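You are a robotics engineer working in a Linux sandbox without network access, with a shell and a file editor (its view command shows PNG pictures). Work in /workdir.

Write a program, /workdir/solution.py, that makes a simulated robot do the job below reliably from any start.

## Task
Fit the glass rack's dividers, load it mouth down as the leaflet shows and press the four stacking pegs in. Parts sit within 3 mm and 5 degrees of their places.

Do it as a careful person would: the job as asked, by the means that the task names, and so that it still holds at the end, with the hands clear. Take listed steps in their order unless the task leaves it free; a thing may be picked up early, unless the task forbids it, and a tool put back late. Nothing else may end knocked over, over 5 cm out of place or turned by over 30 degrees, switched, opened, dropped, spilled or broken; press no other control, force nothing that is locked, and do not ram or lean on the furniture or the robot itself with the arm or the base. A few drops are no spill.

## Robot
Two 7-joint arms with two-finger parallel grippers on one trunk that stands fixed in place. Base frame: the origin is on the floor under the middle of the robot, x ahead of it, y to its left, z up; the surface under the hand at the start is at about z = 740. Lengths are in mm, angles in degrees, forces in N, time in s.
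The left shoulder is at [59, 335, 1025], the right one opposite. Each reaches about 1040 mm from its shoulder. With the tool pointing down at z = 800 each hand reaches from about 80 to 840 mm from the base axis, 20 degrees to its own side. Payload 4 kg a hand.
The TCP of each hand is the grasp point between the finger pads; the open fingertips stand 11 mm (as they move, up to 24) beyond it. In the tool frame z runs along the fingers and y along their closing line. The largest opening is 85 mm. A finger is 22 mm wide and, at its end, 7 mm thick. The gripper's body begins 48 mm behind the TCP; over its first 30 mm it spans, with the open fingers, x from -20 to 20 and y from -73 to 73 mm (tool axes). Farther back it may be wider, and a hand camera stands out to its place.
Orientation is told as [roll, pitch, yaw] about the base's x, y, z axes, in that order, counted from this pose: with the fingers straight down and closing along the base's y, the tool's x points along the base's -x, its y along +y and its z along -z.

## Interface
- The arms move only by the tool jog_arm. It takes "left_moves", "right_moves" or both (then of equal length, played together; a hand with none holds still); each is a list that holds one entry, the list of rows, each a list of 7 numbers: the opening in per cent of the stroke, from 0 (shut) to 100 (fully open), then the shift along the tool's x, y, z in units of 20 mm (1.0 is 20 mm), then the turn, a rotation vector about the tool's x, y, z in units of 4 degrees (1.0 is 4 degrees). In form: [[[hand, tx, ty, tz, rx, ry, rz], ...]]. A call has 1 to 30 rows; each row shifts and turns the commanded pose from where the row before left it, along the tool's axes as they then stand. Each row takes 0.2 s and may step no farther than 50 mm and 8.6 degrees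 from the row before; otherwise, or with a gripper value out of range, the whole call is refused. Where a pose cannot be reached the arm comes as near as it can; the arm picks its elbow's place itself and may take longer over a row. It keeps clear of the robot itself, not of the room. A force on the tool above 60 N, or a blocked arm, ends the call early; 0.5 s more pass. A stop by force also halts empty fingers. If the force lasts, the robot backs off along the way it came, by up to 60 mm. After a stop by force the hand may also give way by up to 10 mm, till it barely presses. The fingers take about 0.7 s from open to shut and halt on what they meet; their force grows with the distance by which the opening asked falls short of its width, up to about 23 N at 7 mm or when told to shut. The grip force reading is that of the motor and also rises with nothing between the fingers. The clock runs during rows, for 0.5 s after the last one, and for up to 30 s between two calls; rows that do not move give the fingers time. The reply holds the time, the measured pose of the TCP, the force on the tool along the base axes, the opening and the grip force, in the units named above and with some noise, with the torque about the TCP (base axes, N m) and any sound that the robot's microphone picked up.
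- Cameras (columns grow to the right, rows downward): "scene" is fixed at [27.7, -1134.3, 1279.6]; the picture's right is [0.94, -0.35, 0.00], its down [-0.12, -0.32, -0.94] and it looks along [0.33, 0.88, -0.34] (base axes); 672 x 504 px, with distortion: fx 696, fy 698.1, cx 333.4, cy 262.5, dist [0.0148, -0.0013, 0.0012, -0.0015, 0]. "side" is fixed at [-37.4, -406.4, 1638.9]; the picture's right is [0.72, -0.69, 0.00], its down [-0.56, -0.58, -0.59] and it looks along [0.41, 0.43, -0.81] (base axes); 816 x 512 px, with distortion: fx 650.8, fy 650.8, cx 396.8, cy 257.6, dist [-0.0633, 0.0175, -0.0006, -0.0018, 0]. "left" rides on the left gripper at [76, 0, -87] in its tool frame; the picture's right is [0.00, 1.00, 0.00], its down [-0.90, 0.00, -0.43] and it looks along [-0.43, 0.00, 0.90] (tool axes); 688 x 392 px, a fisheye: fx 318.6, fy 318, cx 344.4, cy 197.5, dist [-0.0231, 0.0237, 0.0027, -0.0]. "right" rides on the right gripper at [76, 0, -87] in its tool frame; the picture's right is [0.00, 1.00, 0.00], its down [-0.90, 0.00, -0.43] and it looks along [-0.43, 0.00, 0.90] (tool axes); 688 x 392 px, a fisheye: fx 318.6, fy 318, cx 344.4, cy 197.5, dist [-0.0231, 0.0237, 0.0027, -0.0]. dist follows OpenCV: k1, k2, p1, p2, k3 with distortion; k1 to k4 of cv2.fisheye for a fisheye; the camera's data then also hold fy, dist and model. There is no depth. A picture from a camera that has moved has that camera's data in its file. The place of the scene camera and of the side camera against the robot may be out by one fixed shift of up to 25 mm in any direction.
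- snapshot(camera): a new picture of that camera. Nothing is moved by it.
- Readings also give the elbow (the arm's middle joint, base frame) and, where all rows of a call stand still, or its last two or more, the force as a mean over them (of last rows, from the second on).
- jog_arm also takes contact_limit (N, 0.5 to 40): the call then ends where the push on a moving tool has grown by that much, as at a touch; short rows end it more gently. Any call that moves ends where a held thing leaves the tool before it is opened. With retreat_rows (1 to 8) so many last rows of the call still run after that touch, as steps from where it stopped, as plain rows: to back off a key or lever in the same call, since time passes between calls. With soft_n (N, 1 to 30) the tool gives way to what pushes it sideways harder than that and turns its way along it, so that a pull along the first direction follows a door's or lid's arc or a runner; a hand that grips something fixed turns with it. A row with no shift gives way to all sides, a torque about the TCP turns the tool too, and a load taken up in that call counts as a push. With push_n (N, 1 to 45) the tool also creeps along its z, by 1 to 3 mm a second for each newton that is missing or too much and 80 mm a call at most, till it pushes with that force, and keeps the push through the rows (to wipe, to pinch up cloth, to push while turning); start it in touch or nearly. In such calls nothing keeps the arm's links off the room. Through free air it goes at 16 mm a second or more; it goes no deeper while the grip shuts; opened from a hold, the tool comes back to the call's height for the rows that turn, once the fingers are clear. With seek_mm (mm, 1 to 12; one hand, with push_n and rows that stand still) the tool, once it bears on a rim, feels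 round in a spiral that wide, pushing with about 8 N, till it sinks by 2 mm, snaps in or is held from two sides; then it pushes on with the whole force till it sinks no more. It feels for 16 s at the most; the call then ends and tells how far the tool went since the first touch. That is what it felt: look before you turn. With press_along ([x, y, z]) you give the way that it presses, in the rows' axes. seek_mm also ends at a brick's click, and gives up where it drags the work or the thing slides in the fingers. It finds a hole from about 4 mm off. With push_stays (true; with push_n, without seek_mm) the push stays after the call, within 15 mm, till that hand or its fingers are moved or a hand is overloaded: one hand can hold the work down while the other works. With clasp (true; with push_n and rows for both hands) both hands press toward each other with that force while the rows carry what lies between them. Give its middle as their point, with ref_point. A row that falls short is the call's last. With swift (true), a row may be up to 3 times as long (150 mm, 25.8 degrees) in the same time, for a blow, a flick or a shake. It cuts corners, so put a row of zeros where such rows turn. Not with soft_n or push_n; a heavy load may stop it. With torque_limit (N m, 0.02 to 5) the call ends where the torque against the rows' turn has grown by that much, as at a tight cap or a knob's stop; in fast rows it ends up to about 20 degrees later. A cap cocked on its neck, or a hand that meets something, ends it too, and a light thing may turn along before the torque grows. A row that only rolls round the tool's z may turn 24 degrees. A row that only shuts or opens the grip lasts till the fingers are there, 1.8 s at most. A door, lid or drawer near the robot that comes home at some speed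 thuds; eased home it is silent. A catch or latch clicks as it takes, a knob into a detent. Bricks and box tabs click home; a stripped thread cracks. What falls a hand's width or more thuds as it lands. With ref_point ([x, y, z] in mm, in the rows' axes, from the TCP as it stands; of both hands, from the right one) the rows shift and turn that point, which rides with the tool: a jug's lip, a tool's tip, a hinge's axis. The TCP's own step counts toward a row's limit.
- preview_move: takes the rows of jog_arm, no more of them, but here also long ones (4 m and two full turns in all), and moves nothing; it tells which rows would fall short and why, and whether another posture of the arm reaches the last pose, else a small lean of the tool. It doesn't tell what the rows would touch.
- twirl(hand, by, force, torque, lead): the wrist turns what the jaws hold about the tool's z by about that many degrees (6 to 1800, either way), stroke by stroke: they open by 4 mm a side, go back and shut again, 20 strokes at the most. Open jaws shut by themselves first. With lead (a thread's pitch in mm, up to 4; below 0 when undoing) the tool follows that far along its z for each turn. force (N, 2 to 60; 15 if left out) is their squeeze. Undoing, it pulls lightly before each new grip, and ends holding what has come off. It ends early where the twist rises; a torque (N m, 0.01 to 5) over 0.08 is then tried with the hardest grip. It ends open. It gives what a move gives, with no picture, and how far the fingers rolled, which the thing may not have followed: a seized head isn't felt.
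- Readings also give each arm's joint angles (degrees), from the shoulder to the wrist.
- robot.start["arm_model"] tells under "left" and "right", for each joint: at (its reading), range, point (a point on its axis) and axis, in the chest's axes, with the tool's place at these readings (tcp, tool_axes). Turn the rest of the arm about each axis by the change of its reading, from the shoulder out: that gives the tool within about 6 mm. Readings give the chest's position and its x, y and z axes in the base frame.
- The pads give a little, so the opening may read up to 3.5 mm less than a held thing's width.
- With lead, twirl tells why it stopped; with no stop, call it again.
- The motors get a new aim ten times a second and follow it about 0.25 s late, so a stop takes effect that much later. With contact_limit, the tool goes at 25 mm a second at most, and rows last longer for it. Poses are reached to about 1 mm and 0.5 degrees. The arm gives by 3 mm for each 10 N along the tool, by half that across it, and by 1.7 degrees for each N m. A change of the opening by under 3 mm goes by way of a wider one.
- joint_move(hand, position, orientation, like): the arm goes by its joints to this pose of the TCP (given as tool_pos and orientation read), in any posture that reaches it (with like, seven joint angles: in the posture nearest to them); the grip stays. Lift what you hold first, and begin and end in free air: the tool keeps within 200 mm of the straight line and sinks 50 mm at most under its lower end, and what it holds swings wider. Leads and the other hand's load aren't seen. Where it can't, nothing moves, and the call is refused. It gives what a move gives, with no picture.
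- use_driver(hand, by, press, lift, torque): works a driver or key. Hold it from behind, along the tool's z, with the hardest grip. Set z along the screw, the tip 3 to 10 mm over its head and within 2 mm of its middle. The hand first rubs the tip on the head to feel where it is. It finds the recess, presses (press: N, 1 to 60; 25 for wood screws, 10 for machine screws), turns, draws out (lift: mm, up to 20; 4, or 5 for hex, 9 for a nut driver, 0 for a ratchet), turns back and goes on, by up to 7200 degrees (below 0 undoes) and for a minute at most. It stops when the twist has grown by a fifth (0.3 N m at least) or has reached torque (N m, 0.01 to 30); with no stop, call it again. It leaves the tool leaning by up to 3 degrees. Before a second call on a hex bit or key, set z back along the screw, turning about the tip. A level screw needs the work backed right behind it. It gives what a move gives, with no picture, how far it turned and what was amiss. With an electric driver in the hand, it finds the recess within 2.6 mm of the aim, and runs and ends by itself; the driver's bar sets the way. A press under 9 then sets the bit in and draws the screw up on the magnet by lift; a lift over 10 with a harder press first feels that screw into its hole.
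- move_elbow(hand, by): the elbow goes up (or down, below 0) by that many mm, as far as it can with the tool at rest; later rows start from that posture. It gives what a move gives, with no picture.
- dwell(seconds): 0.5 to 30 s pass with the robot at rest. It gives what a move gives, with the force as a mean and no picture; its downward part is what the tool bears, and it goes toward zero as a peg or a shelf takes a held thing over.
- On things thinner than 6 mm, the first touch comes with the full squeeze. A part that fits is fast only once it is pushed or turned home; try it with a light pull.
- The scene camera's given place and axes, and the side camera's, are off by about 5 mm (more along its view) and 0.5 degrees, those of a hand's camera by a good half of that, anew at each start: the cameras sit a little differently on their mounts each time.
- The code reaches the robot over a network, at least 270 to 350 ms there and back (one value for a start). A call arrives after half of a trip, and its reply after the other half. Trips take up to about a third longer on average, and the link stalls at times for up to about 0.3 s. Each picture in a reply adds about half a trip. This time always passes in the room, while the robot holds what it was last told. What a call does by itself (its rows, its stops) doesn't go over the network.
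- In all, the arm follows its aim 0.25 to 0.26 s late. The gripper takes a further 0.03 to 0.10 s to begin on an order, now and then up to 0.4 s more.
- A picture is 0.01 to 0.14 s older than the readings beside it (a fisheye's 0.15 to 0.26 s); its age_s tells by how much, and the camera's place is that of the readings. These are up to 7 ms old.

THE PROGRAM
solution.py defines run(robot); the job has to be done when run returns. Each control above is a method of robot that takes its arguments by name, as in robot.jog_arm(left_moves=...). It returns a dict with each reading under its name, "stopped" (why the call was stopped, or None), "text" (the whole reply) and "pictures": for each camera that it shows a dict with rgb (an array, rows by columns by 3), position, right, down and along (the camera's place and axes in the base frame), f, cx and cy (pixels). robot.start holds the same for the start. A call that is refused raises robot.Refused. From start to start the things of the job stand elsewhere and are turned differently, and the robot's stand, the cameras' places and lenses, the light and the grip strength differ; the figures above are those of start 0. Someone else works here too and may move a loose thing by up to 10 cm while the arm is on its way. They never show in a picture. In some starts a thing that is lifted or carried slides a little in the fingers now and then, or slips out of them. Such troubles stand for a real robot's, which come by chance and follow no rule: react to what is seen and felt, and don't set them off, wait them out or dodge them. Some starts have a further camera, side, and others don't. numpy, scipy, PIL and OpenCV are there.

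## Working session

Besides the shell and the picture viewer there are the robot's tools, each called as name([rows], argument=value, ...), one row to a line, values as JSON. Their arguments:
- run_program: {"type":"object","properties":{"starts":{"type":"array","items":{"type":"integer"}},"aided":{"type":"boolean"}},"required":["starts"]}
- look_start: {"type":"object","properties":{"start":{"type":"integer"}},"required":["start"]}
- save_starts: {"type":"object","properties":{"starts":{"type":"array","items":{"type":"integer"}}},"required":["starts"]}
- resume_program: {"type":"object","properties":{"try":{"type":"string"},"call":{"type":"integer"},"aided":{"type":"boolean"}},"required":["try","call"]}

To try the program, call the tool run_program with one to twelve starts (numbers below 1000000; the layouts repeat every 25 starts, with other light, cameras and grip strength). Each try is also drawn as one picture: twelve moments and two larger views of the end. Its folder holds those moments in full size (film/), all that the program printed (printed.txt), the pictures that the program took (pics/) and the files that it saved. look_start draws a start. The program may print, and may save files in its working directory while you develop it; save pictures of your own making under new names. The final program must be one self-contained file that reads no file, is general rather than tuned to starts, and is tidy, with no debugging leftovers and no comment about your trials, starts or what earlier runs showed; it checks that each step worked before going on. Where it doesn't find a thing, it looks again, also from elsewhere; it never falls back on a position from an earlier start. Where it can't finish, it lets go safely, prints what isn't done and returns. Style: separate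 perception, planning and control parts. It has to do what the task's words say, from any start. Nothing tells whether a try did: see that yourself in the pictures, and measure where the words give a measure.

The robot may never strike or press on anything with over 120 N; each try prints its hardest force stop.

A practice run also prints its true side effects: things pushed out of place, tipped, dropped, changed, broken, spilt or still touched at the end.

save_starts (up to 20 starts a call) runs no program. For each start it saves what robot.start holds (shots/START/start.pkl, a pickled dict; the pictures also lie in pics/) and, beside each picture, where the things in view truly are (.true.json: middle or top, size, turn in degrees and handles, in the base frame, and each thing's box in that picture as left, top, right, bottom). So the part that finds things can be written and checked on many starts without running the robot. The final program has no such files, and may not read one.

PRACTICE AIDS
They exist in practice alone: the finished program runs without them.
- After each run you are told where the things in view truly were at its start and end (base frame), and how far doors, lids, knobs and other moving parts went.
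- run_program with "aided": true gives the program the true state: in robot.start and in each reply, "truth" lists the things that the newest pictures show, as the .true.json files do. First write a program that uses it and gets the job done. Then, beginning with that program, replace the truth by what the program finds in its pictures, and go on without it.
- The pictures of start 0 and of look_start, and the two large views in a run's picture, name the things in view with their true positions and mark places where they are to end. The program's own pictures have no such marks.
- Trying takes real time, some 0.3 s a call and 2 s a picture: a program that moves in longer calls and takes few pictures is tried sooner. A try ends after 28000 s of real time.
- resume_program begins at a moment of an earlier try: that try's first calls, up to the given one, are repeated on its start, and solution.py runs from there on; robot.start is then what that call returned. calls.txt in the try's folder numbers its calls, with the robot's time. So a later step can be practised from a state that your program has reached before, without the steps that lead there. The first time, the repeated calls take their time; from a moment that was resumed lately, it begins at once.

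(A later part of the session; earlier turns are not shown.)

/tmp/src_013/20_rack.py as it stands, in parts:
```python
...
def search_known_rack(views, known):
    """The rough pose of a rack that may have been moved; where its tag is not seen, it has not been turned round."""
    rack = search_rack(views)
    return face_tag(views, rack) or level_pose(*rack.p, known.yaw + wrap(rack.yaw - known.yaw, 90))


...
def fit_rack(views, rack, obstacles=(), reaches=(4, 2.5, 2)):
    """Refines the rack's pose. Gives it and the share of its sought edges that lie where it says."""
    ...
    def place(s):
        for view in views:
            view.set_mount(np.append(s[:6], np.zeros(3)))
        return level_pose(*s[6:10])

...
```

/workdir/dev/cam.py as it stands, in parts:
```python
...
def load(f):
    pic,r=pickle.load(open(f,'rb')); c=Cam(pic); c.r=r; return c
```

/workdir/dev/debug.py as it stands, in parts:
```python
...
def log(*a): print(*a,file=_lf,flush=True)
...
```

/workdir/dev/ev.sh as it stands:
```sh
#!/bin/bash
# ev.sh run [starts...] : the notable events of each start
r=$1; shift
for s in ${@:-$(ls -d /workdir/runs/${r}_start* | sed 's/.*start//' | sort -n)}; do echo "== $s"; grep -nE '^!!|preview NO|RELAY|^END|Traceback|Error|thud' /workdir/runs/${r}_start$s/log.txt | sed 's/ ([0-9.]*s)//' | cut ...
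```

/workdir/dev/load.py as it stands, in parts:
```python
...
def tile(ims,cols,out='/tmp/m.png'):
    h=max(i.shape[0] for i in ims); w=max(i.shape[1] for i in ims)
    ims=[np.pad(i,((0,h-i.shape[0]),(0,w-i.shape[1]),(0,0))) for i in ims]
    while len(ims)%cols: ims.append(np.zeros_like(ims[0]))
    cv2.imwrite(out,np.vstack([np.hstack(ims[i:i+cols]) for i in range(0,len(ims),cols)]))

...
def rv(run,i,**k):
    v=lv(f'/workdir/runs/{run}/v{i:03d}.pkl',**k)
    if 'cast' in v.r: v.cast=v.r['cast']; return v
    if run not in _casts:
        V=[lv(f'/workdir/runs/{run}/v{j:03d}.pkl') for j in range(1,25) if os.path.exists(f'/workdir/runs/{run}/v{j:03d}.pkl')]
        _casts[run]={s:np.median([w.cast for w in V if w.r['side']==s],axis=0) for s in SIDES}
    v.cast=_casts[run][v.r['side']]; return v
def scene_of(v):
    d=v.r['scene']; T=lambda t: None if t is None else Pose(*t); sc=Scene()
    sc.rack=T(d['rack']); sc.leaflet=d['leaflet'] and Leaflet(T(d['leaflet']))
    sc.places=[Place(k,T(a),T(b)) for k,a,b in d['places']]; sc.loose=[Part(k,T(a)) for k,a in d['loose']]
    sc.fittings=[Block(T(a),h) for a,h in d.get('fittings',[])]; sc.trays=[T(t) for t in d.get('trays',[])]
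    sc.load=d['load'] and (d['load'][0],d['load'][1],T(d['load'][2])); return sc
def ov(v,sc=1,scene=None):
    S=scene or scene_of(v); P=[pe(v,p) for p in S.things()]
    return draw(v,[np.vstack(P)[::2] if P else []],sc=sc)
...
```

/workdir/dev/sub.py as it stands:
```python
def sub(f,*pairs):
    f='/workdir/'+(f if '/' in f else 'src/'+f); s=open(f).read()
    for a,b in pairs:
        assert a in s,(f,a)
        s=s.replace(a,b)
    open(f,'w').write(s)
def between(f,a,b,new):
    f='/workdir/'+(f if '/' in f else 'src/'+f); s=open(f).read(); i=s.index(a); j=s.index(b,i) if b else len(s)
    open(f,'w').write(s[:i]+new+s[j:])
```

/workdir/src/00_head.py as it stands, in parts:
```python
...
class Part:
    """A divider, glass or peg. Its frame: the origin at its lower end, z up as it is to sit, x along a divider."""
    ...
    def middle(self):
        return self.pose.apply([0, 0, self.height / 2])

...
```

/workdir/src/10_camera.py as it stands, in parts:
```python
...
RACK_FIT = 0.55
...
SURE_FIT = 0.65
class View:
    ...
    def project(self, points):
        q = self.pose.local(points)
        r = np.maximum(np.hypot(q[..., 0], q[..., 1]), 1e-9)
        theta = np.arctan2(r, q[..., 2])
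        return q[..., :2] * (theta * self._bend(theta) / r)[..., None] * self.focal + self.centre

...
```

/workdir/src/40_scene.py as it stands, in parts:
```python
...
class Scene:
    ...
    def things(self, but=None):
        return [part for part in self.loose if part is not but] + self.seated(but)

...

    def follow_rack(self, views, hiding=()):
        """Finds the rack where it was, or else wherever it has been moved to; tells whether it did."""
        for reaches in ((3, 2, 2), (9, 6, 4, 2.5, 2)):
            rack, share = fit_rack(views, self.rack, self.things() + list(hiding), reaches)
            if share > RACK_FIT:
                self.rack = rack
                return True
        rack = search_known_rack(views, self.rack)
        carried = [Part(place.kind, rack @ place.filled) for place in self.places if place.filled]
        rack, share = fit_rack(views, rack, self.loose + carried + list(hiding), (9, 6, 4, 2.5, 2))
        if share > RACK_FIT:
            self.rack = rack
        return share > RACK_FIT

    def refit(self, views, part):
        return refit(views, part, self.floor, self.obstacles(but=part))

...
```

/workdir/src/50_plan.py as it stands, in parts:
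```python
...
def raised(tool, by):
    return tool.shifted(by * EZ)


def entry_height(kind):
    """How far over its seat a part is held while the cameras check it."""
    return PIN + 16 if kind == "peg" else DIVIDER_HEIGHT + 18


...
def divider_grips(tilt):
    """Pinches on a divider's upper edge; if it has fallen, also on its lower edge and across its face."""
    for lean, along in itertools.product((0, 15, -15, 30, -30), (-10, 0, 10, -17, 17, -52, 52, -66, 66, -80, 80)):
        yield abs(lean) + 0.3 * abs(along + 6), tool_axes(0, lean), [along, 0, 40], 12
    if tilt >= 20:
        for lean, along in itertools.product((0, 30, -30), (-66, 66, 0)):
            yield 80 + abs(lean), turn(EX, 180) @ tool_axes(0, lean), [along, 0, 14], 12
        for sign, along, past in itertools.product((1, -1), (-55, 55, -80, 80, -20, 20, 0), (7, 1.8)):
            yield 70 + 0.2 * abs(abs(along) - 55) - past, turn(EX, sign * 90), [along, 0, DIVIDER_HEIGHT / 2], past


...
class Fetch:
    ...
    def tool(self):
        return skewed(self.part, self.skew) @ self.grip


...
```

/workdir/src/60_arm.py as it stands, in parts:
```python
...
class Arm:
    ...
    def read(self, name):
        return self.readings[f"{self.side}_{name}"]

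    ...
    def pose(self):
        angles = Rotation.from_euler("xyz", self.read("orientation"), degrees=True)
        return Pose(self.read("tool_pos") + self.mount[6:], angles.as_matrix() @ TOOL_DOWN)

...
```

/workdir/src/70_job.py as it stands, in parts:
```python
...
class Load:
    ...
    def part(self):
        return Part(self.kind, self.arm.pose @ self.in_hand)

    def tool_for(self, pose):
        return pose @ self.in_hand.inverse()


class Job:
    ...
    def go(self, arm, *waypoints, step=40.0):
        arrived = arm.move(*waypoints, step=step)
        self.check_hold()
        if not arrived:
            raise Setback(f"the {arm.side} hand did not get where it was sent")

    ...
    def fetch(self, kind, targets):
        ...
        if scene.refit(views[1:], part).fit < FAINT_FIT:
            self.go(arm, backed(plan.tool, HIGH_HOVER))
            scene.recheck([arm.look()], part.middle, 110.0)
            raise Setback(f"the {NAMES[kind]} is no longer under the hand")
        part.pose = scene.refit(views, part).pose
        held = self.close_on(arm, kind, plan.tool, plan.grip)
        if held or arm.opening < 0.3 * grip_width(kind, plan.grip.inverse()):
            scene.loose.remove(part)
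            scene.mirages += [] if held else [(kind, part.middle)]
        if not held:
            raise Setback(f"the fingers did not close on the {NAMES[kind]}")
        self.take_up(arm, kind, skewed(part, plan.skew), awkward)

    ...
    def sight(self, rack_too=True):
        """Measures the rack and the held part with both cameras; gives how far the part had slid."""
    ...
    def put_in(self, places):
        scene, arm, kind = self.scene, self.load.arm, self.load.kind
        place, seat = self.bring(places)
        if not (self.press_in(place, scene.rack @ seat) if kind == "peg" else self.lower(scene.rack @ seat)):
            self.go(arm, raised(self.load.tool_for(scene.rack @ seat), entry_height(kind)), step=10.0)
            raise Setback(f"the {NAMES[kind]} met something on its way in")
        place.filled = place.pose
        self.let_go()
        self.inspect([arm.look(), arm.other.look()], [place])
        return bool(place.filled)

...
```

```bash
cd /workdir; sed -n 100,132p runs/014_start2/log.txt | cut -c1-200; cat > /tmp/a.py <<'E'
exec(open('/workdir/dev/load.py').read())
import re
run='014_start2'
n=[int(m) for m in re.findall(r'look v(\d+)',open(f'/workdir/runs/{run}/log.txt').read().split('!! untwist left')[0])]
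print(n[-3:])
i=n[-1]
ims=[ov(rv(run,k),sc=1) for k in (i,i+1,i+2,i+3)]
tile(ims,2)
S=scene_of(rv(run,i+1))
for p in S.loose: print(p.kind,p.middle,p.tilt,p.pose.yaw)
print([ (t.p,t.yaw) for t in S.trays])
E
python3 /tmp/a.py
```

```text
     look v030 left [635.1 330.4 838.8] call 110
     #111 l t190.7 n10 [634.7 330.7 795.4] e [-1.2 -0.6 -1.1] [-0. -0. 90.] F [-0.5 -0.3 -0.3] w 24.1  {'contact_limit': 4.0}  
     #112 l t191.9 n2 [635.6 331.4 796.8] e [-0.8  0.1 -0.5] [-0. -0. 89.] F [ 0.3  0.3 -0.4] w 24.1    
     #113 l t193.5 n2 [635.8 330.9 796.5] e [-0.3 -0.5 -0.6] [-0. -0. 89.] F [-0.7 -0.2 -0.5] w 2.6    
HELD blue w 2.6 in hand [-10.1   0.1  52.2] ax[   0    0 -100] yaw-0.1 (1.0s)
!! FORCED DROP row 8 [588.3 276.4 870.2]
     #117 l t198.8 n2 [579.9 224.5 891.4] e [-0.4  0.6  1.3] [-0. -0. 90.] F [ 0.3 -0.3  0.8] w 0.0    
!! SETBACK in put_in : the blue divider slipped out of the fingers
     #119 l t201.1 n5 [578.4 235.3 965.6] e [-1.7  2.2  2.1] [-0. -0. 90.] F [ 0.3  0.3 -0.5] w 85.0    
     look v031 left [578.4 235.3 965.6] call 120
  stray blue None (0.0s)
  recheck y[ 0.6 -0.  -0. ]:0.98 y[ 0.1 -0.6  0. ]:0.82 (0.1s)
!! FOUND blue [591.4 312.9 771.1] tilt 1 fit 0.99
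!! SETBACK in choose_fetch : no blue divider was found where a hand can take it
     #122 l t208.1 n16 [ 446.8  456.4 1031.1] e [ 1.8 -1.5  1.1] [ 0.  0. -0.] F [-0.6 -0.6  0.4] w 85.0    
!! untwist left -> [ 444.2  457.6 1029.8] [-64.  30. -72.  91.  29.  80. 170.] (0.0s)
     #125 r t213.5 n14 [ 444.5 -441.3 1030.3] e [-0.5  0.7  0.3] [-0.  0.  0.] F [-0.3 -0.4 -0.4] w 85.2    
!! untwist right -> [ 445.1 -442.1 1030.3] [-63.  31. -74.  92.  30.  80. 166.] (0.0s)
     #128 l t217.7 n10 [592.6 314.8 965.7] e [2.6 1.9 2.2] [ 0. -0.  0.] F [-0.1  0.7 -1.3] w 85.0    
     look v032 left [592.6 314.8 965.7] call 129
  stray blue [593. 234. 770.] (0.0s)
     #131 l t221.3 n9 [606.5 241.7 925.6] e [ 0.1 -0.   0.1] [ 0.  0. 30.] F [-0.9  0.2  0.7] w 85.0    
     look v033 left [606.5 241.7 925.6] call 132
     #134 l t228.1 n25 [618.3 233.9 923.1] e [ 0.  -0.1 -1.2] [ -0.  15. 180.] F [-0.4 -0.4 -0.6] w 85.0    
     look v034 left [618.3 233.9 923.1] call 135
     #137 l t233.9 n20 [593.2 298.4 912.1] e [ 0.2  0.1 -0.4] [-30.   0. 270.] F [ 0.8 -0.4  0.5] w 85.0    
     look v035 left [593.2 298.4 912.1] call 138
!! TUMBLED blue [590.6 313.2 772. ] ax[ -0.   0. 100.] x[  -1. -100.    0.] fit 0.87 (2.0s)
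!! EXAMINED [590.6 313.1 771.7] t0 f0.90 (3.3s)
  recheck y[-0.1  0.1  0.5]:0.88 y[0.2 0.3 0.4]:0.83 b[0. 0. 0.]:0.90 (0.2s)
!! SETBACK in choose_fetch : no blue divider was found where a hand can take it
     #140 l t248.0 n30 [ 470.2  430.  1009.1] e [ 0.5 -1.3 -1.3] [-5. -0. 45.] F [0.9 0.2 0.6] w 85.0    
     #141 l t251.1 n11 [ 444.9  458.  1030.3] e [-0.1  0.1  0.3] [-0. -0.  0.] F [-0.2  1.   0. ] w 85.0    
[29, 30, 31]
green [ 605.77 -248.85  785.7 ] 5.263014220319208e-06 1.8557279749703515e-09
green [ 404.75 -330.29  785.53] 3.52019892386405e-06 9.274351199062443e-11
green [ 506.49 -165.24  785.54] 5.193302344775284e-06 1.1285498488753325e-09
brass [ 606.93 -166.08  782.35] 5.7905745997743736e-06 8.521672787466313e-10
brass [ 405.59 -247.07  782.88] 5.263014220319208e-06 6.158151298843111e-10
brass [ 505.02 -331.09  782.49] 4.182619578303747e-06 7.679168688265591e-10
yellow [581.06 341.28 771.23] 0.15927070423335796 -90.5203839507974
yellow [470.45 342.27 771.21] 0.13090827153984483 89.48735645634206
peg [321.71 307.88 767.66] 8.537736462515939e-07 1.2220788563518729e-10
peg [336.32  -0.49 749.94] 91.86268077057693 67.31353983291159
peg [348.01  28.98 767.46] 0.0 2.1204550412803114e-10
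peg [489.89 529.43 767.39] 1.7075472925031877e-06 1.137897411367623e-10
clear [ 505.82 -248.31  788.44] 7.963470424126384e-06 3.022627122213986e-10
clear [ 605.16 -332.26  788.41] 3.4150945850063763e-06 6.223139149323103e-10
clear [ 406.67 -163.99  788.35] 3.1945284701301985e-06 1.4469734625289913e-09
[(array([510.68, 342.59, 740.  ]), -0.5825597031173847), (array([ 505.71, -248.09,  740.  ]), -0.5825597031173848)]
```

View /tmp/m.png

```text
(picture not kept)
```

```bash
cd /workdir; W=150 N=34 dev/ev.sh 014 9 5 | grep -vE "no route|untwist"
```

```text
== 9
53:!! FORCED DROP row 8 [561.3 272.4 871.4]
55:!! SETBACK in put_in : the blue divider slipped out of the fingers
65:!! TUMBLED blue [538.7 285.3 763.5] ax[-89.   4.  46.] x[  -1. -100.    6.] fit 0.96
66:!! EXAMINED [680.1 345.9 771. ] t0 f0.90 | [538.7 285.3 763.5] t62 f0.97
69:RELAY PLAN left blue at [538.7 285.2 763.4] tilt 62 cost 89.4 skew 0 open 75 tool [544.6 231.  778.8] [-3.2 27.8 88.7] end None None
81:!! HANDOVERS 8 (array([-45.2,  19.4, 176.7]), array([ 44. ,   4.7, -15.8]), array([-10. ,   0. ,  52.4]))
135:!! FORCED DROP row 9 [606.7 227.6 875.3]
137:!! SETBACK in put_in : the blue divider slipped out of the fingers
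148:!! TUMBLED blue [579.7 250.3 776.6] ax[-100.   -0.    2.] x[  1. -95.  32.] fit 0.97
149:!! EXAMINED [579.7 250.3 776.6] t89 f0.97
152:RELAY PLAN left blue at [579.7 250.3 776.6] tilt 89 cost 100.1 skew 0 open 75 tool [580.5 204.  811.6] [-18.4   1.1  90.3] end None None
164:!! HANDOVERS 8 (array([-36.8,   1.9, 178.7]), array([53.2, -0.9, -2.1]), array([ 0. ,  0. , 52.4]))
217:!! FORCED DROP row 9 [519.4 253.4 854.7]
219:!! SETBACK in put_in : the yellow divider slipped out of the fingers
229:!! TUMBLED yellow [489.9 260.1 764. ] ax[-55. -82. -14.] x[-84.  54.   6.] fit 0.97
230:!! EXAMINED [624.8 345.5 771.1] t0 f0.89 | [489.9 260.1 764. ] t98 f0.97
233:RELAY PLAN left yellow at [489.9 260.1 764. ] tilt 98 cost 82.3 skew 0 open 75 tool [422.5 300.8 787.4] [  8.8  -1.5 146.7] end None None
243:!! SETBACK in fetch : the fingers did not close on the yellow divider
254:!! FOUND yellow [511.3 235.2 771. ] tilt 0 fit 0.50
284:!! LOST yellow [511.3 235.2 771. ]
285:!! SETBACK in fetch : the yellow divider or its neighbours are not where they were
295:!! TUMBLED yellow [488.9 255.9 763.5] ax[-54. -82. -18.] x[ 84. -53.  -7.] fit 0.91
296:!! EXAMINED 
307:!! TUMBLED yellow [488.8 255.8 763.3] ax[-54. -83. -17.] x[ 84. -53.  -7.] fit 0.97
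308:!! EXAMINED 
320:!! TUMBLED yellow [489.  255.9 763.3] ax[-54. -83. -18.] x[-84.  53.   7.] fit 0.95
321:!! EXAMINED 
332:!! TUMBLED yellow [489.  255.8 763.3] ax[-54. -82. -18.] x[ 84. -53.  -7.] fit 0.97
333:!! EXAMINED 
344:!! TUMBLED yellow [489.2 256.2 763.3] ax[-54. -83. -13.] x[-84.  53.   7.] fit 0.98
== 5
54:!! FORCED DROP row 10 [594.1 128.4 870.7]
56:!! SETBACK in put_in : the blue divider slipped out of the fingers
69:!! TUMBLED blue [614.2 113.6 793. ] ax[85. 22. 48.] x[  4. -93.  36.] fit 0.95
70:!! EXAMINED [693.  250.2 771.1] t0 f0.92 | [614.2 113.6 793. ] t61 f0.95
72:RELAY PLAN left blue at [614.2 113.6 793. ] tilt 61 cost 86.2 skew 0 open 75 tool [610.1  42.9 832.6] [-17.8 -32.2  98.2] end None None
84:!! HANDOVERS 8 (array([-45.4,  27. ,  -6.9]), array([ 43.2,   4.3, -22.8]), array([17. , -0. , 52.4]))
137:!! FORCED DROP row 8 [643.8 147.1 874.9]
139:!! SETBACK in put_in : the blue divider slipped out of the fingers
150:!! TUMBLED blue [587.  146.5 761.9] ax[-94. -33.  -3.] x[ 33. -93. -16.] fit 0.94
151:!! EXAMINED [587.  146.5 762. ] t92 f0.94
153:!! LOST peg [569.3  93.9 767.4]
154:!! FOUND peg [539.5  83.2 749.9] tilt 93 fit 0.58
156:RELAY PLAN left blue at [587.  146.5 762. ] tilt 92 cost 96.8 skew 0 open 65 tool [580.8 162.  783.6] [  9.4   1.4 109.7] end None None
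160:!! LOST peg [539.5  83.2 749.9]
161:!! FOUND peg [538.5  84.6 750.1] tilt 93 fit 0.47
168:!! SETBACK in fetch : the fingers did not close on the blue divider
183:!! TUMBLED blue [559.3 144.  761.3] ax[-100.   -6.   -2.] x[  6. -98. -17.] fit 0.95
184:!! EXAMINED 
186:!! LOST peg [538.5  84.6 750.1]
187:!! FOUND peg [495.3 102.9 749.8] tilt 91 fit 0.65
197:!! TUMBLED blue [559.5 143.9 761.5] ax[-100.   -6.    2.] x[-6. 98. 17.] fit 0.94
198:!! EXAMINED [559.4 143.8 761.9] t89 f0.94
200:RELAY PLAN left blue at [559.4 143.8 761.9] tilt 88 cost 72.7 skew 0 open 75 tool [563.2  87.4 765.8] [ 9.7  2.1 93.6] end None None
212:!! HANDOVERS 8 (array([-51.9, -14.6, 188.1]), array([37. ,  2. , 13.3]), array([ 0. ,  0. , 52.4]))
250:!! SETBACK in put_in : the blue divider met something on its way in
267:!! SETBACK in put_in : the blue divider met something on its way in
340:!! FORCED DROP row 9 [601.9 104.4 871.4]
342:!! SETBACK in put_in : the yellow divider slipped out of the fingers
```

```bash
cd /workdir; grep -nE "rack \[" runs/014_start2/log.txt | tail -3; ls runs/014_start2 | grep -v pkl; grep -n "slipped" -B6 runs/014_start3/log.txt | cut -c1-210 | tail -32
```

```text
35:CAL right 6 [-2.42, -3.85, -4.26, 0.18, 0.11, -0.12, -0.2, 0.25, 1.64] rack [515.7  23.7 740. ] ax[  0   0 100] yaw0.4 (4.2s)
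81:  rack [515.6  23.6] 0.47 share 0.84 (0.0s)
93:  rack [515.5  23.8] 0.54 share 0.90 (0.0s)
calls.txt
film
film.png
log.txt
pics
printed.txt
solution.py
48-     look v020 left [483.2 347.6 839.1] call 63
49-     #64 l t124.7 n10 [483.7 347.5 796.4] e [ 0.3 -0.1 -0.5] [-1. -0. 88.] F [ 0.7 -0.6  0.2] w 24.2  {'contact_limit': 4.0}  
50-     #65 l t126.4 n2 [483.8 347.6 796.8] e [0.3 0.  0.1] [-1. -0. 88.] F [ 0.4 -0.8  0.2] w 2.8    
51-HELD blue w 2.8 in hand [-10.3   0.   52.1] ax[   0    0 -100] yaw-179.8 (1.4s)
52-!! FORCED DROP row 7 [488.7 301.3 870.2]
53-     #69 l t132.0 n2 [489.7 250.  890. ] e [ 0.1 -0.3 -0.2] [-0. -0. 89.] F [-0.4 -0.2 -0.6] w 0.2    
54:!! SETBACK in put_in : the blue divider slipped out of the fingers
--
122-     #125 l t221.1 n10 [427.4 350.8 796.4] e [-0.7  1.3 -0. ] [-0.  0. 88.] F [ 0.5 -0.1  0.5] w 13.8  {'contact_limit': 4.0}  
123-     #126 l t222.3 n2 [429.3 348.7 796.6] e [ 0.9  0.3 -0.1] [-0.  0. 88.] F [-0.6  0.2 -0.5] w 13.8    
124-     #127 l t224.0 n2 [428.5 348.9 796.2] e [-0.3  0.4 -0.5] [ 0. -0. 88.] F [-0.2 -0.5  0.5] w 2.9    
125-HELD yellow w 2.9 in hand [-10.    0.   51.9] ax[  -1    0 -100] yaw-179.7 (2.5s)
126-!! FORCED DROP row 7 [439.4 288.  869.8]
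127-     #131 l t229.1 n2 [441.6 235.2 890.1] e [0.4 0.6 0.3] [ 0. -0. 64.] F [0.2 0.2 0. ] w 0.1    
128:!! SETBACK in put_in : the yellow divider slipped out of the fingers
--
168-     look v044 left [537.9 345.3 838.9] call 167
169-     #168 l t286.5 n10 [537.5 344.7 796.8] e [-0.4  0.   0.2] [-0. -0. 88.] F [0.4 0.4 0. ] w 24.0  {'contact_limit': 4.0}  
170-     #169 l t288.1 n2 [537.9 344.7 796.9] e [0.2 0.  0.2] [-0. -0. 88.] F [0.6 0.1 0. ] w 2.9    
171-HELD yellow w 2.9 in hand [-10.2   0.   52.5] ax[   0    0 -100] yaw-179.8 (1.1s)
172-!! FORCED DROP row 6 [525.7 300.5 846. ]
173-     #173 l t292.9 n2 [517.5 271.1 872.4] e [-0.1  0.   0.3] [ 0. -0. 48.] F [-0.7 -0.5 -0.5] w 0.1    
174:!! SETBACK in put_in : the yellow divider slipped out of the fingers
--
193-     #192 l t320.6 n2 [538.1 345.  838.9] e [-0.2 -0.1 -0.4] [-0. -0. 88.] F [ 0.1 -0.4  0.3] w 24.4    
194-     #193 l t323.4 n10 [538.7 344.7 796.4] e [ 0.8 -0.5 -0.7] [-0.  0. 88.] F [-0.3 -0.5  0.2] w 24.4  {'contact_limit': 4.0}  
195-     #194 l t324.6 n2 [537.2 344.8 798. ] e [-0.1 -0.7  0.7] [-0. -0. 89.] F [-1.1  0.2 -0.2] w 24.4    
196-     #195 l t326.3 n2 [537.8 345.9 797.9] e [0.6 0.7 0.3] [-0. -0. 88.] F [ 1.2  0.1 -0.4] w 3.1    
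197-HELD yellow w 3.1 in hand [-9.4  0.  53.4] ax[   0    0 -100] yaw180.0 (4.7s)
198-     #198 l t329.6 n26 [530.  306.8 846.4] e [ 61.4 286.3 -25. ] [ -0.  -0. 110.] F [ 0.3 -2.1 -0.6] w 0.0   stopped in row 7 (left hand): the held thing left the tool; the commanded pose is now the measure
199:!! SETBACK in put_in : the yellow divider slipped out of the fingers
```

```bash
cd /workdir; grep -n "_FIT" src/*.py | head -4; sed -n 205,275p runs/014_start5/log.txt | cut -c1-190; cat runs/014_start5/printed.txt | head
```

```text
src/10_camera.py:7:RACK_FIT = 0.55
src/10_camera.py:8:FAINT_FIT = 0.3
src/10_camera.py:9:GOOD_FIT = 0.45
src/10_camera.py:10:DOUBTFUL_FIT = 0.55
     look v054 left [563.9  78.1 807.9] call 210
     #211 l t393.5 n2 [564.1  76.8 806.2] e [ 0.5 -0.5 -0.5] [10.  1. 94.] F [ 0.6 -0.4  0. ] w 74.8    
     #212 l t396.4 n10 [562.1  85.8 766.2] e [-0.6  0.8  0.7] [10.  0. 94.] F [-0.3 -0.5 -0.5] w 74.8  {'contact_limit': 4.0}  
     #213 l t397.6 n2 [562.8  84.7 765.5] e [-0.6  0.6  0.7] [10.  1. 94.] F [-0.1  0.5  0.2] w 74.8    
     #214 l t399.3 n2 [562.9  84.7 765.7] e [-0.3  0.3  0.6] [10.  1. 94.] F [0.1 0.1 0.2] w 54.1    
HELD blue w 54.1 in hand [-54.9 -27.   13.8] ax[  0 100   0] yaw179.9 (13.5s)
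!! untwist right -> [ 444.8 -467.7 1030. ] [-67.  37. -82.  91.  37.  85. 163.] (0.0s)
!! HANDOVERS 8 (array([-51.9, -14.6, 188.1]), array([37. ,  2. , 13.3]), array([ 0. ,  0. , 52.4])) (0.2s)
     #217 l t407.4 n28 [ 551.4    5.6 1036. ] e [0.1 0.5 0.4] [-52. -14. 188.] F [ 0.  -0.5 -0.7] w 54.1    
     #219 r t411.5 n14 [ 502.9 -102.7 1136.3] e [-2.7  1.  -1.3] [37.  2. 13.] F [ 0.  -0.6 -0.3] w 23.5    
     look v055 left [ 551.4    5.7 1036. ] call 220
     look v056 right [ 502.9 -102.7 1136.3] call 221
  INHAND blue [-58.4 -26.4  15.2] ax[  0 100   1] yaw179.9 fit 0.85 (0.1s)
  slid 4.2 (0.2s)
     #222 r t414.1 n3 [ 501.   -86.2 1112.3] e [-0.6  1.6 -0.5] [37.  2. 13.] F [-0.1  0.2  0.4] w 23.5    
     look v057 left [ 551.4    5.7 1036. ] call 223
     look v058 right [ 501.   -86.2 1112.3] call 224
  INHAND blue [-58.4 -26.3  14.7] ax[  0 100   2] yaw180.0 fit 0.90 (0.1s)
  slid 0.7 (0.2s)
     #225 r t417.0 n4 [ 500.1  -59.3 1073.1] e [ 0.2 -0.6 -1.6] [38.  2. 13.] F [-0.1  0.   0.1] w 23.5    
     look v059 left [ 551.4    5.7 1036.1] call 226
     look v060 right [ 500.1  -59.3 1073.1] call 227
  INHAND blue [-58.4 -26.3  14.4] ax[  0 100   2] yaw-180.0 fit 0.89 (0.1s)
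  slid 0.4 (0.2s)
     #228 r t421.1 n10 [ 499.4  -33.3 1041.4] e [ 1.  -0.5 -1. ] [38.  2. 13.] F [-0.5  0.7 -0.7] w 23.5  {'contact_limit': 4.0}  
     #229 r t422.3 n2 [ 499.4  -33.3 1041.4] e [ 1.5 -0.4 -0.6] [38.  2. 13.] F [ 0.2  1.  -0.2] w 23.5    
     #230 r t423.8 n2 [ 498.7  -33.2 1041.9] e [ 0.2 -0.1  0.1] [38.  2. 13.] F [-0.7  0.4 -0.4] w 2.7    
     #231 l t425.2 n2 [ 551.4    5.6 1036. ] e [0.  0.3 0.2] [-52. -14. 188.] F [-0.1  0.2  0.1] w 68.0    
     #232 l t428.1 n10 [ 525.6   97.2 1107.5] e [ 0.3 -1.6  0.9] [-52. -14. 188.] F [-0.3  0.6  0.5] w 68.0    
     #234 l t435.4 n30 [ 443.5  431.1 1029.5] e [-1.5 -1.2 -0.5] [-0.  0.  0.] F [ 0.5 -0.1 -0.7] w 68.0    
     #235 l t437.1 n4 [ 443.8  432.3 1029.6] e [-1.2 -0.  -0.4] [0. 0. 0.] F [-0.1 -0.7 -0.5] w 68.0    
     #238 l t442.0 n15 [406.9 111.3 958.8] e [ 0.9 -3.8 -0.9] [-32. -27.  40.] F [0.2 0.7 0.2] w 84.9 TW[-46.  19. -74. 137.  54.  -1.  65.]   
     #240 r t448.6 n26 [534.2 -53.3 871.2] e [-0.  -0.8  0.5] [ -1.  -0. -91.] F [-0.2 -0.1  0.3] w 2.7    
     look v061 right [534.2 -53.3 871.2] call 241
     look v062 left [406.9 111.3 958.8] call 242
  rack [567.3 -50.5] -0.77 share 0.58 (0.0s)
  INHAND blue [-1.1  0.5 53. ] ax[   0    0 -100] yaw0.4 fit 0.82 (0.1s)
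  slid 1.8 (0.2s)
     #243 r t451.0 n2 [534.5 -50.4 864.8] e [ 0.7 -0.5 -0.2] [  3.  -0. -90.] F [ 0.7  0.4 -0.2] w 2.7    
     #244 r t452.3 n2 [533.1 -49.7 866. ] e [-0.3 -0.2  0.9] [  3.  -0. -90.] F [-0.6 -0.3  0.3] w 2.7    
     #245 r t453.5 n2 [534.7 -50.  864.3] e [ 0.7 -0.2 -0.2] [  4.   0. -90.] F [-0.1 -0.9  0.4] w 2.7    
     #246 r t457.2 n14 [534.  -47.8 835.6] e [0.2 1.  0.6] [  0.  -0. -91.] F [-0.1 -1.8  2. ] w 2.7  {'contact_limit': 10.0}  
     #247 r t459.1 n7 [534.2 -48.  827.2] e [ 0.5  1.4 19.5] [ -0.   0. -91.] F [-1.3 -1.5  1.3] w 2.7  {'contact_limit': 10.0} stopped in row 5 (right hand): the force on the tool changed b
     #248 r t460.5 n5 [534.2 -48.5 827.1] e [ 0.4  0.3 19.1] [ -0.   0. -91.] F [ 0.5 -0.1  0.4] w 3.2  {'contact_limit': 10.0} stopped in row 3 (right hand): the force on the tool changed b
     #249 r t462.6 n6 [533.1 -49.6 871.4] e [-0.7 -0.8  0.4] [ -0.   0. -90.] F [1. 0. 1.] w 3.2    
!! SETBACK in put_in : the blue divider met something on its way in
     #251 l t467.1 n15 [ 444.1  430.  1030.9] e [-0.9 -3.2  0.9] [-0. -0. -0.] F [-0.1 -0.3  0.6] w 84.9    
!! untwist left -> [ 445.3  433.  1029.6] [-64.  47. -97.  92.  47.  93. 147.] (0.0s)
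     #254 r t473.9 n22 [ 447.7 -467.2 1029. ] e [ 2.7 -0.3 -1. ] [ 0. -0.  0.] F [-0.1  0.   0.6] w 3.2    
     #257 l t478.3 n13 [471.9 150.1 962.2] e [ 0.8 -1.   2.5] [-39. -14.  20.] F [ 0.3 -0.1 -0.2] w 84.9    
     #259 r t484.0 n22 [532.9 -47.2 870.8] e [-0.9  1.6 -0.2] [ -0.   0. -90.] F [ 0.3 -0.7 -0.5] w 2.9    
     look v063 right [532.9 -47.2 870.8] call 260
     look v064 left [472.  150.1 962.2] call 261
  rack [567.2 -53.8] -0.15 share 0.58 (0.0s)
  INHAND blue [ 7.9  1.1 51.8] ax[-31  -1 -95] yaw0.2 fit 0.76 (0.2s)
  slid 31.0 (0.4s)
     #262 r t486.8 n3 [532.7 -46.4 863.8] e [-0.8  0.  -0.4] [-14.   0. -90.] F [-0.6 -0.5  0.2] w 2.9    
     #263 r t488.1 n2 [533.9 -46.1 864.4] e [-0.1  0.3 -0. ] [-14.   0. -90.] F [-0.5 -0.3  0.9] w 2.9    
     #264 r t491.9 n15 [532.2 -46.2 833.8] e [-1.3 -0.8  0. ] [-18.  -0. -90.] F [0.4 0.5 0.7] w 2.9  {'contact_limit': 10.0}  
     #265 r t493.6 n7 [533.6 -46.2 828. ] e [-0.7 -1.2 21.3] [-18.   0. -90.] F [-0.2 -0.3  1.6] w 3.5  {'contact_limit': 10.0} stopped in row 4 (right hand): the force on the tool changed b
     #266 r t495.1 n6 [534.  -46.1 828. ] e [ 0.5 -0.7 21.2] [-18.   0. -90.] F [ 0.  -1.5  0.5] w 2.7  {'contact_limit': 10.0} stopped in row 3 (right hand): the force on the tool changed b
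     #267 r t497.2 n6 [532.4 -45.5 870.3] e [-1.1 -0.1  0.5] [-18.   0. -90.] F [-0.2  0.   0.3] w 2.7    
!! SETBACK in put_in : the blue divider met something on its way in
     #269 l t501.0 n13 [ 445.7  431.4 1032.3] e [ 0.7 -0.7  2.3] [-0.  0.  0.] F [-0.1 -0.1  0.1] w 84.9    
!! untwist left -> [ 445.3  432.6 1030. ] [-63.  47. -96.  92.  46.  93. 147.] (0.0s)
     #272 r t507.9 n22 [ 441.8 -467.1 1028.5] e [-3.2  0.9 -1.5] [-0. -0. -0.] F [ 0.   0.2 -0.1] w 2.7    
     #275 l t512.8 n16 [434.3 177.9 960.6] e [-1.3 -1.9 -0.7] [-47. -11.  42.] F [ 0.1 -0.5 -0.1] w 84.9    
     #277 r t520.2 n30 [ 521.3 -118.7  891.3] e [-0.7  1.4 -1.3] [  15.   -0. -232.] F [-0.5  0.8  0.6] w 2.7    
     #278 r t523.0 n10 [534.  -61.5 870.3] e [-1.   0.6  0.5] [  18.   -0. -270.] F [-2.4 -1.5 -1.2] w 3.1    
     look v065 right [534.  -61.5 870.3] call 279
     look v066 left [434.3 178.  960.6] call 280
Not done: 3 of 3 of the kind 'tasting glass' not seen in place.
Not done: 3 of 3 of the kind 'green beaker' not seen in place.
Not done: 3 of 3 of the kind 'brass measure' not seen in place.
Not done: 4 of 4 of the kind 'stacking peg' not seen in place.
```

View /workdir/runs/014_start5/film.png

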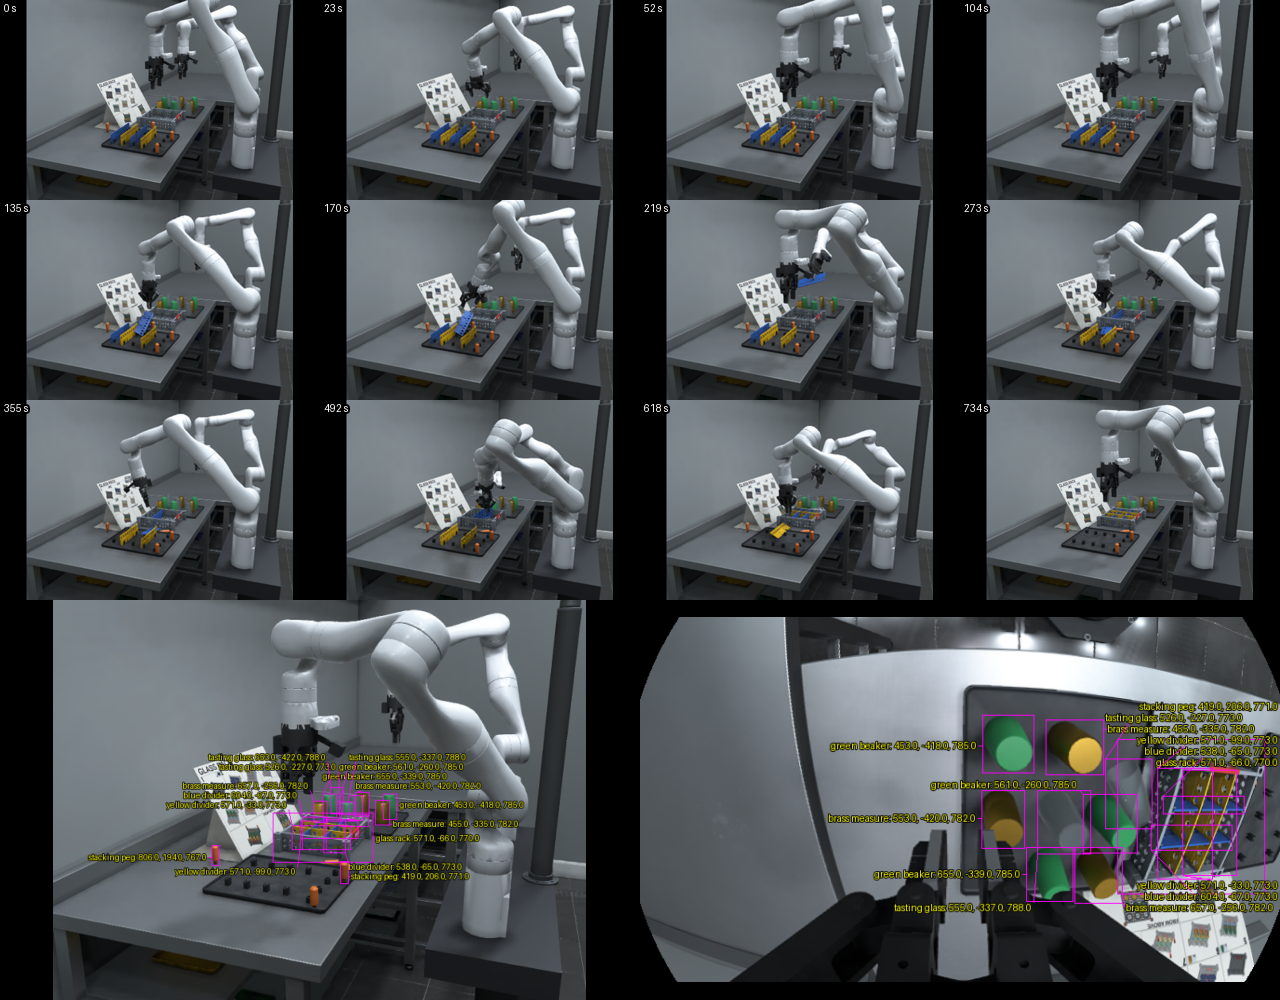

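```bash
cd /workdir; grep -nE "rack \[|heard|thud|LOST|FOUND|SETBACK|FORCED" runs/014_start5/log.txt | cut -c1-150 | sed 's/ ([0-9.]*s)//' | awk 'NR>8' | head -50; cat > /tmp/a.py <<'E'
exec(open('/workdir/dev/load.py').read())
run='014_start5'
S=scene_of(rv(run,20))
g=min([p for p in S.loose if p.kind=='clear'],key=lambda p:np.linalg.norm(p.middle-[500,-240,780])); print(g.middle)
ims=[]
for i in range(20,100):
    if not os.path.exists(f'/workdir/runs/{run}/v{i:03d}.pkl'): break
    v=rv(run,i); u=v.project(g.middle[None])[0]
    if 60<u[0]<630 and 30<u[1]<360 and np.linalg.norm(v.pose.p-g.middle)<480:
        im=v.rgb[...,::-1]; x,y=u.astype(int); c=np.pad(im,((80,80),(80,80),(0,0)))[y:y+160,x:x+160].copy(); cv2.putText(c,str(i),(2,14),0,.5,(0,255,255)); ims.append(c)
tile(ims,8)
E
python3 /tmp/a.py
```

```text
153:!! LOST peg [569.3  93.9 767.4]
154:!! FOUND peg [539.5  83.2 749.9] tilt 93 fit 0.58
160:!! LOST peg [539.5  83.2 749.9]
161:!! FOUND peg [538.5  84.6 750.1] tilt 93 fit 0.47
168:!! SETBACK in fetch : the fingers did not close on the blue divider
186:!! LOST peg [538.5  84.6 750.1]
187:!! FOUND peg [495.3 102.9 749.8] tilt 91 fit 0.65
240:  rack [567.3 -50.5] -0.77 share 0.58
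250:!! SETBACK in put_in : the blue divider met something on its way in
258:  rack [567.2 -53.8] -0.15 share 0.58
267:!! SETBACK in put_in : the blue divider met something on its way in
276:  rack [564.6 -55.4] -0.86 share 0.36
277:  rack [571.1 -60.1] -1.00 share 0.60
283:  rack [571.3 -60. ] -0.86 share 0.53
284:  rack [571.2 -66.5] -0.89 share 0.85
297:  rack [572.2 -66.2] -1.19 share 0.89
315:  rack [572.8 -65.7] -1.13 share 0.88
327:  rack [571.8 -65.8] -1.18 share 0.89
340:!! FORCED DROP row 9 [601.9 104.4 871.4]
342:!! SETBACK in put_in : the yellow divider slipped out of the fingers
397:  rack [572.  -65.9] -1.33 share 0.75
409:  rack [571.5 -65.8] -1.30 share 0.84
[ 457.19 -251.79  788.11]
```

View /tmp/m.png

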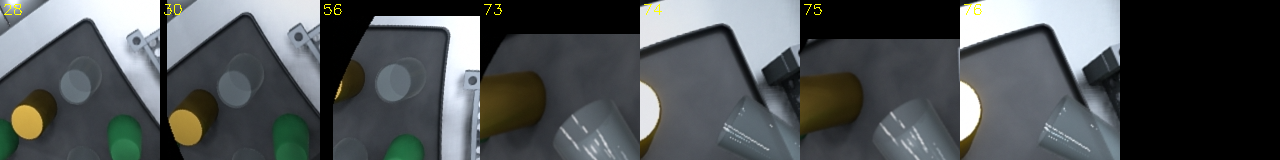

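```bash
cd /workdir; cat runs/013_start*/log.txt | grep -oE "share [0-9.]+" | awk '{print int($2*20)/20}' | sort -n | uniq -c | tr '\n' ';'; echo; sed -n '/^def search_known_rack/,/^def [a-z_]*(/p' src/20_rack.py; sed -n '/^def fit_rack/,/^def [a-z_]*(/p' src/20_rack.py; cat > /tmp/a.py <<'E'
exec(open('/workdir/dev/load.py').read())
run='014_start5'
for a,b in ((61,62),(63,64),(65,66),(67,68)):
    V=[rv(run,a),rv(run,b)]; S=scene_of(V[0])
    L=[Part(S.load[1],V[0].tool@S.load[2])] if S.load else []
    for reaches in ((3,2,2),(9,6,4,2.5,2)):
        r,s=fit_rack(V,S.rack,S.things()+L,reaches); print(a,r.p,round(r.yaw,2),round(s,2))
    t=time.time(); r=search_known_rack(V,S.rack); r,s=fit_rack(V,r,S.things()+L,(9,6,4,2.5,2)); print('  global',r.p,round(r.yaw,2),round(s,2),time.time()-t)
E
python3 /tmp/a.py
```

```text
      2 0.7;      6 0.75;     16 0.8;     83 0.85;    213 0.9;     74 0.95;
def search_known_rack(views, known):
    """The rough pose of a rack that may have been moved; where its tag is not seen, it has not been turned round."""
    rack = search_rack(views)
    return face_tag(views, rack) or level_pose(*rack.p, known.yaw + wrap(rack.yaw - known.yaw, 90))


def rack_matches(view, rack, reach, seen=True):
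def fit_rack(views, rack, obstacles=(), reaches=(4, 2.5, 2)):
    """Refines the rack's pose. Gives it and the share of its sought edges that lie where it says."""
    seen = [view.sees(rack.apply(RACK_POINTS), obstacles) for view in views]
    state = np.array([*rack.p[:2], rack.yaw])
    for reach in reaches:
        pose = level_pose(*state[:2], rack.p[2], state[2])
        matches = [rack_matches(view, pose, reach, s) for view, s in zip(views, seen)]
        if sum(len(m[0]) for m in matches) < 30:
            return rack, 0.0

        def errors(s):
            moved = level_pose(s[0], s[1], rack.p[2], s[2])
            return np.concatenate([rack_errors(v, moved, m) for v, m in zip(views, matches)])

        state = least_squares(errors, state, loss="cauchy", f_scale=reach / 5).x
    share = np.sum(np.abs(errors(state)) < 0.9) / sum(m[3] for m in matches)
    return level_pose(*state[:2], rack.p[2], state[2]), float(share)


def rack_shift(view, rack, span=12.0):
61 [567.25 -50.5  740.  ] -0.77 0.58
61 [567.16 -57.08 740.  ] -0.8 0.93
  global [567.16 -57.04 740.  ] -0.81 0.92 0.463961124420166
63 [567.25 -53.84 740.  ] -0.15 0.58
63 [567.26 -53.83 740.  ] -0.14 0.57
  global [567.23 -60.47 740.  ] -0.22 0.95 0.4379458427429199
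65 [564.65 -55.35 740.  ] -0.86 0.36
65 [571.09 -60.09 740.  ] -1.0 0.6
  global [571.   -66.45 740.  ] -0.96 0.88 0.49408864974975586
67 [571.31 -59.95 740.  ] -0.86 0.53
67 [571.19 -66.5  740.  ] -0.89 0.85
  global [571.19 -66.5  740.  ] -0.89 0.85 0.5262637138366699
```

```bash
cd /workdir; cat > /tmp/e.py <<'E'
import sys; sys.path.insert(0,'/workdir/dev')
from sub import *
between('40_scene.py','    def follow_rack(','    def refit(','''    def follow_rack(self, views, hiding=()):
        """Finds the rack where it was, or else wherever it has been moved to; tells whether it did."""
        def fitted(rack, reaches):
            carried = [Part(place.kind, rack @ place.filled) for place in self.places if place.filled]
            return fit_rack(views, rack, self.loose + carried + list(hiding), reaches)

        rack, share = fitted(self.rack, (3, 2, 2))
        if share < SURE_RACK_FIT:
            moved = [fitted(guess, (9, 6, 4, 2.5, 2)) for guess in (self.rack, search_known_rack(views, self.rack))]
            rack, share = max([(rack, share + 0.03), *moved], key=lambda fit: fit[1])
        if share > RACK_FIT:
            self.rack = rack
        return share > RACK_FIT

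''')
sub('10_camera.py',('RACK_FIT = 0.55\n','RACK_FIT = 0.6\nSURE_RACK_FIT = 0.8\n'))
sub('70_job.py',('''            self.go(arm, raised(self.load.tool_for(scene.rack @ seat), entry_height(kind)), step=10.0)
''','''            self.go(arm, raised(self.load.tool_for(scene.rack @ seat), entry_height(kind) + 25), step=10.0)
            self.sight()
'''),
('scene.mirages += [] if held else [(kind, part.middle)]','scene.mirages += [] if held or part.fit > SURE_FIT else [(kind, part.middle)]'))
sub('50_plan.py',('(-10, 0, 10, -17, 17, -52, 52, -66, 66, -80, 80)','(-10, 0, 10, -17, 17, -52, 52, -66, 66, -80, 80, -89, 89)'))
E
python3 /tmp/e.py; grep -n "RACK_FIT\|SURE_FIT =" src/*.py; W=150 N=22 dev/ev.sh 014 6 7 | grep -vE "no route|untwist"; for s in 6 7; do grep -n -B1 TUMBLED runs/014_start$s/log.txt | grep look | head -3; done
```

```text
src/10_camera.py:7:RACK_FIT = 0.6
src/10_camera.py:8:SURE_RACK_FIT = 0.8
src/10_camera.py:12:SURE_FIT = 0.65
src/40_scene.py:103:        if share < SURE_RACK_FIT:
src/40_scene.py:106:        if share > RACK_FIT:
src/40_scene.py:108:        return share > RACK_FIT
== 6
89:!! FORCED DROP row 5 [618.1 330.  876.6]
91:!! SETBACK in put_in : the blue divider slipped out of the fingers
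101:!! TUMBLED blue [629.6 344.  771.6] ax[ -0.   1. 100.] x[  -0. -100.    1.] fit 0.87
102:!! EXAMINED [629.7 344.  771.5] t0 f0.87
119:!! SETBACK in put_in : the blue divider slipped out of the fingers
133:!! TUMBLED blue [629.3 344.7 771.4] ax[ -0.   1. 100.] x[  -0. -100.    1.] fit 0.87
134:!! EXAMINED [551.9  38.5 773.1] t0 f0.98
136:!! SETBACK in choose_fetch : no blue divider was found where a hand can take it
145:!! FOUND blue [630. 347. 771.] tilt 0 fit 0.89
186:!! FORCED DROP row 6 [552.3 300.4 869.8]
== 7
54:!! FORCED DROP row 5 [493.2 223.5 870.6]
56:!! SETBACK in put_in : the blue divider slipped out of the fingers
66:!! TUMBLED blue [519.6 246.3 771.8] ax[ -0.  -0. 100.] x[  -0. -100.   -0.] fit 0.95
67:!! EXAMINED [630.2 245.8 771.2] t0 f0.89 | [519.6 246.3 771.6] t0 f0.96
110:!! FORCED DROP row 10 [531.  128.7 873.5]
112:!! SETBACK in put_in : the blue divider slipped out of the fingers
122:!! TUMBLED blue [537.2 123.7 781. ] ax[ -0.  10. 100.] x[ 14. -99.  10.] fit 0.90
123:!! EXAMINED [537.1 123.7 780.9] t6 f0.90
135:!! SETBACK in put_in : the blue divider slipped out of the fingers
152:!! TUMBLED blue [551.9 126.2 768.3] ax[85.  8. 51.] x[-4. 99. -9.] fit 0.96
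153:!! EXAMINED [551.9 126.2 768.3] t59 f0.96
155:!! SETBACK in choose_fetch : no blue divider was found where a hand can take it
169:!! TUMBLED blue [551.8 126.1 768.7] ax[85.  8. 52.] x[  4. -99.   9.] fit 0.88
170:!! EXAMINED [551.8 126.1 768.7] t59 f0.89
172:!! SETBACK in choose_fetch : no blue divider was found where a hand can take it
100-     look v030 left [631.  241.3 912.3] call 112
132-     look v036 left [630.5 353.7 924. ] call 142
197-     look v049 left [554.1 359.6 912.5] call 203
65-     look v024 left [464.9 212.6 913.5] call 83
121-     look v036 left [543.9 180.  912. ] call 132
151-     look v042 left [577.4 129.9 924.4] call 164
```

```bash
cd /workdir; sed -n 186,202p runs/014_start6/log.txt | grep -E '^!!' | cut -c1-150; cat > /tmp/a.py <<'E'
exec(open('/workdir/dev/load.py').read())
ims=[]
for run,idx in (('014_start6',(47,48,49)),('014_start7',(40,41,42))):
    for i in idx:
        v=rv(run,i); ims.append(v.rgb[40:330,130:560,::-1])
tile(ims,3)
E
python3 /tmp/a.py
```

```text
!! FORCED DROP row 6 [552.3 300.4 869.8]
!! SETBACK in put_in : the yellow divider slipped out of the fingers
!! TUMBLED yellow [556.9 308.8 758.9] ax[ 87. -14.  48.] x[-16. -99.  -0.] fit 0.91 (1.7s)
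!! EXAMINED [463.8 344.6 771.3] t0 f0.89 | [556.9 308.8 758.9] t62 f0.91 (3.3s)
```

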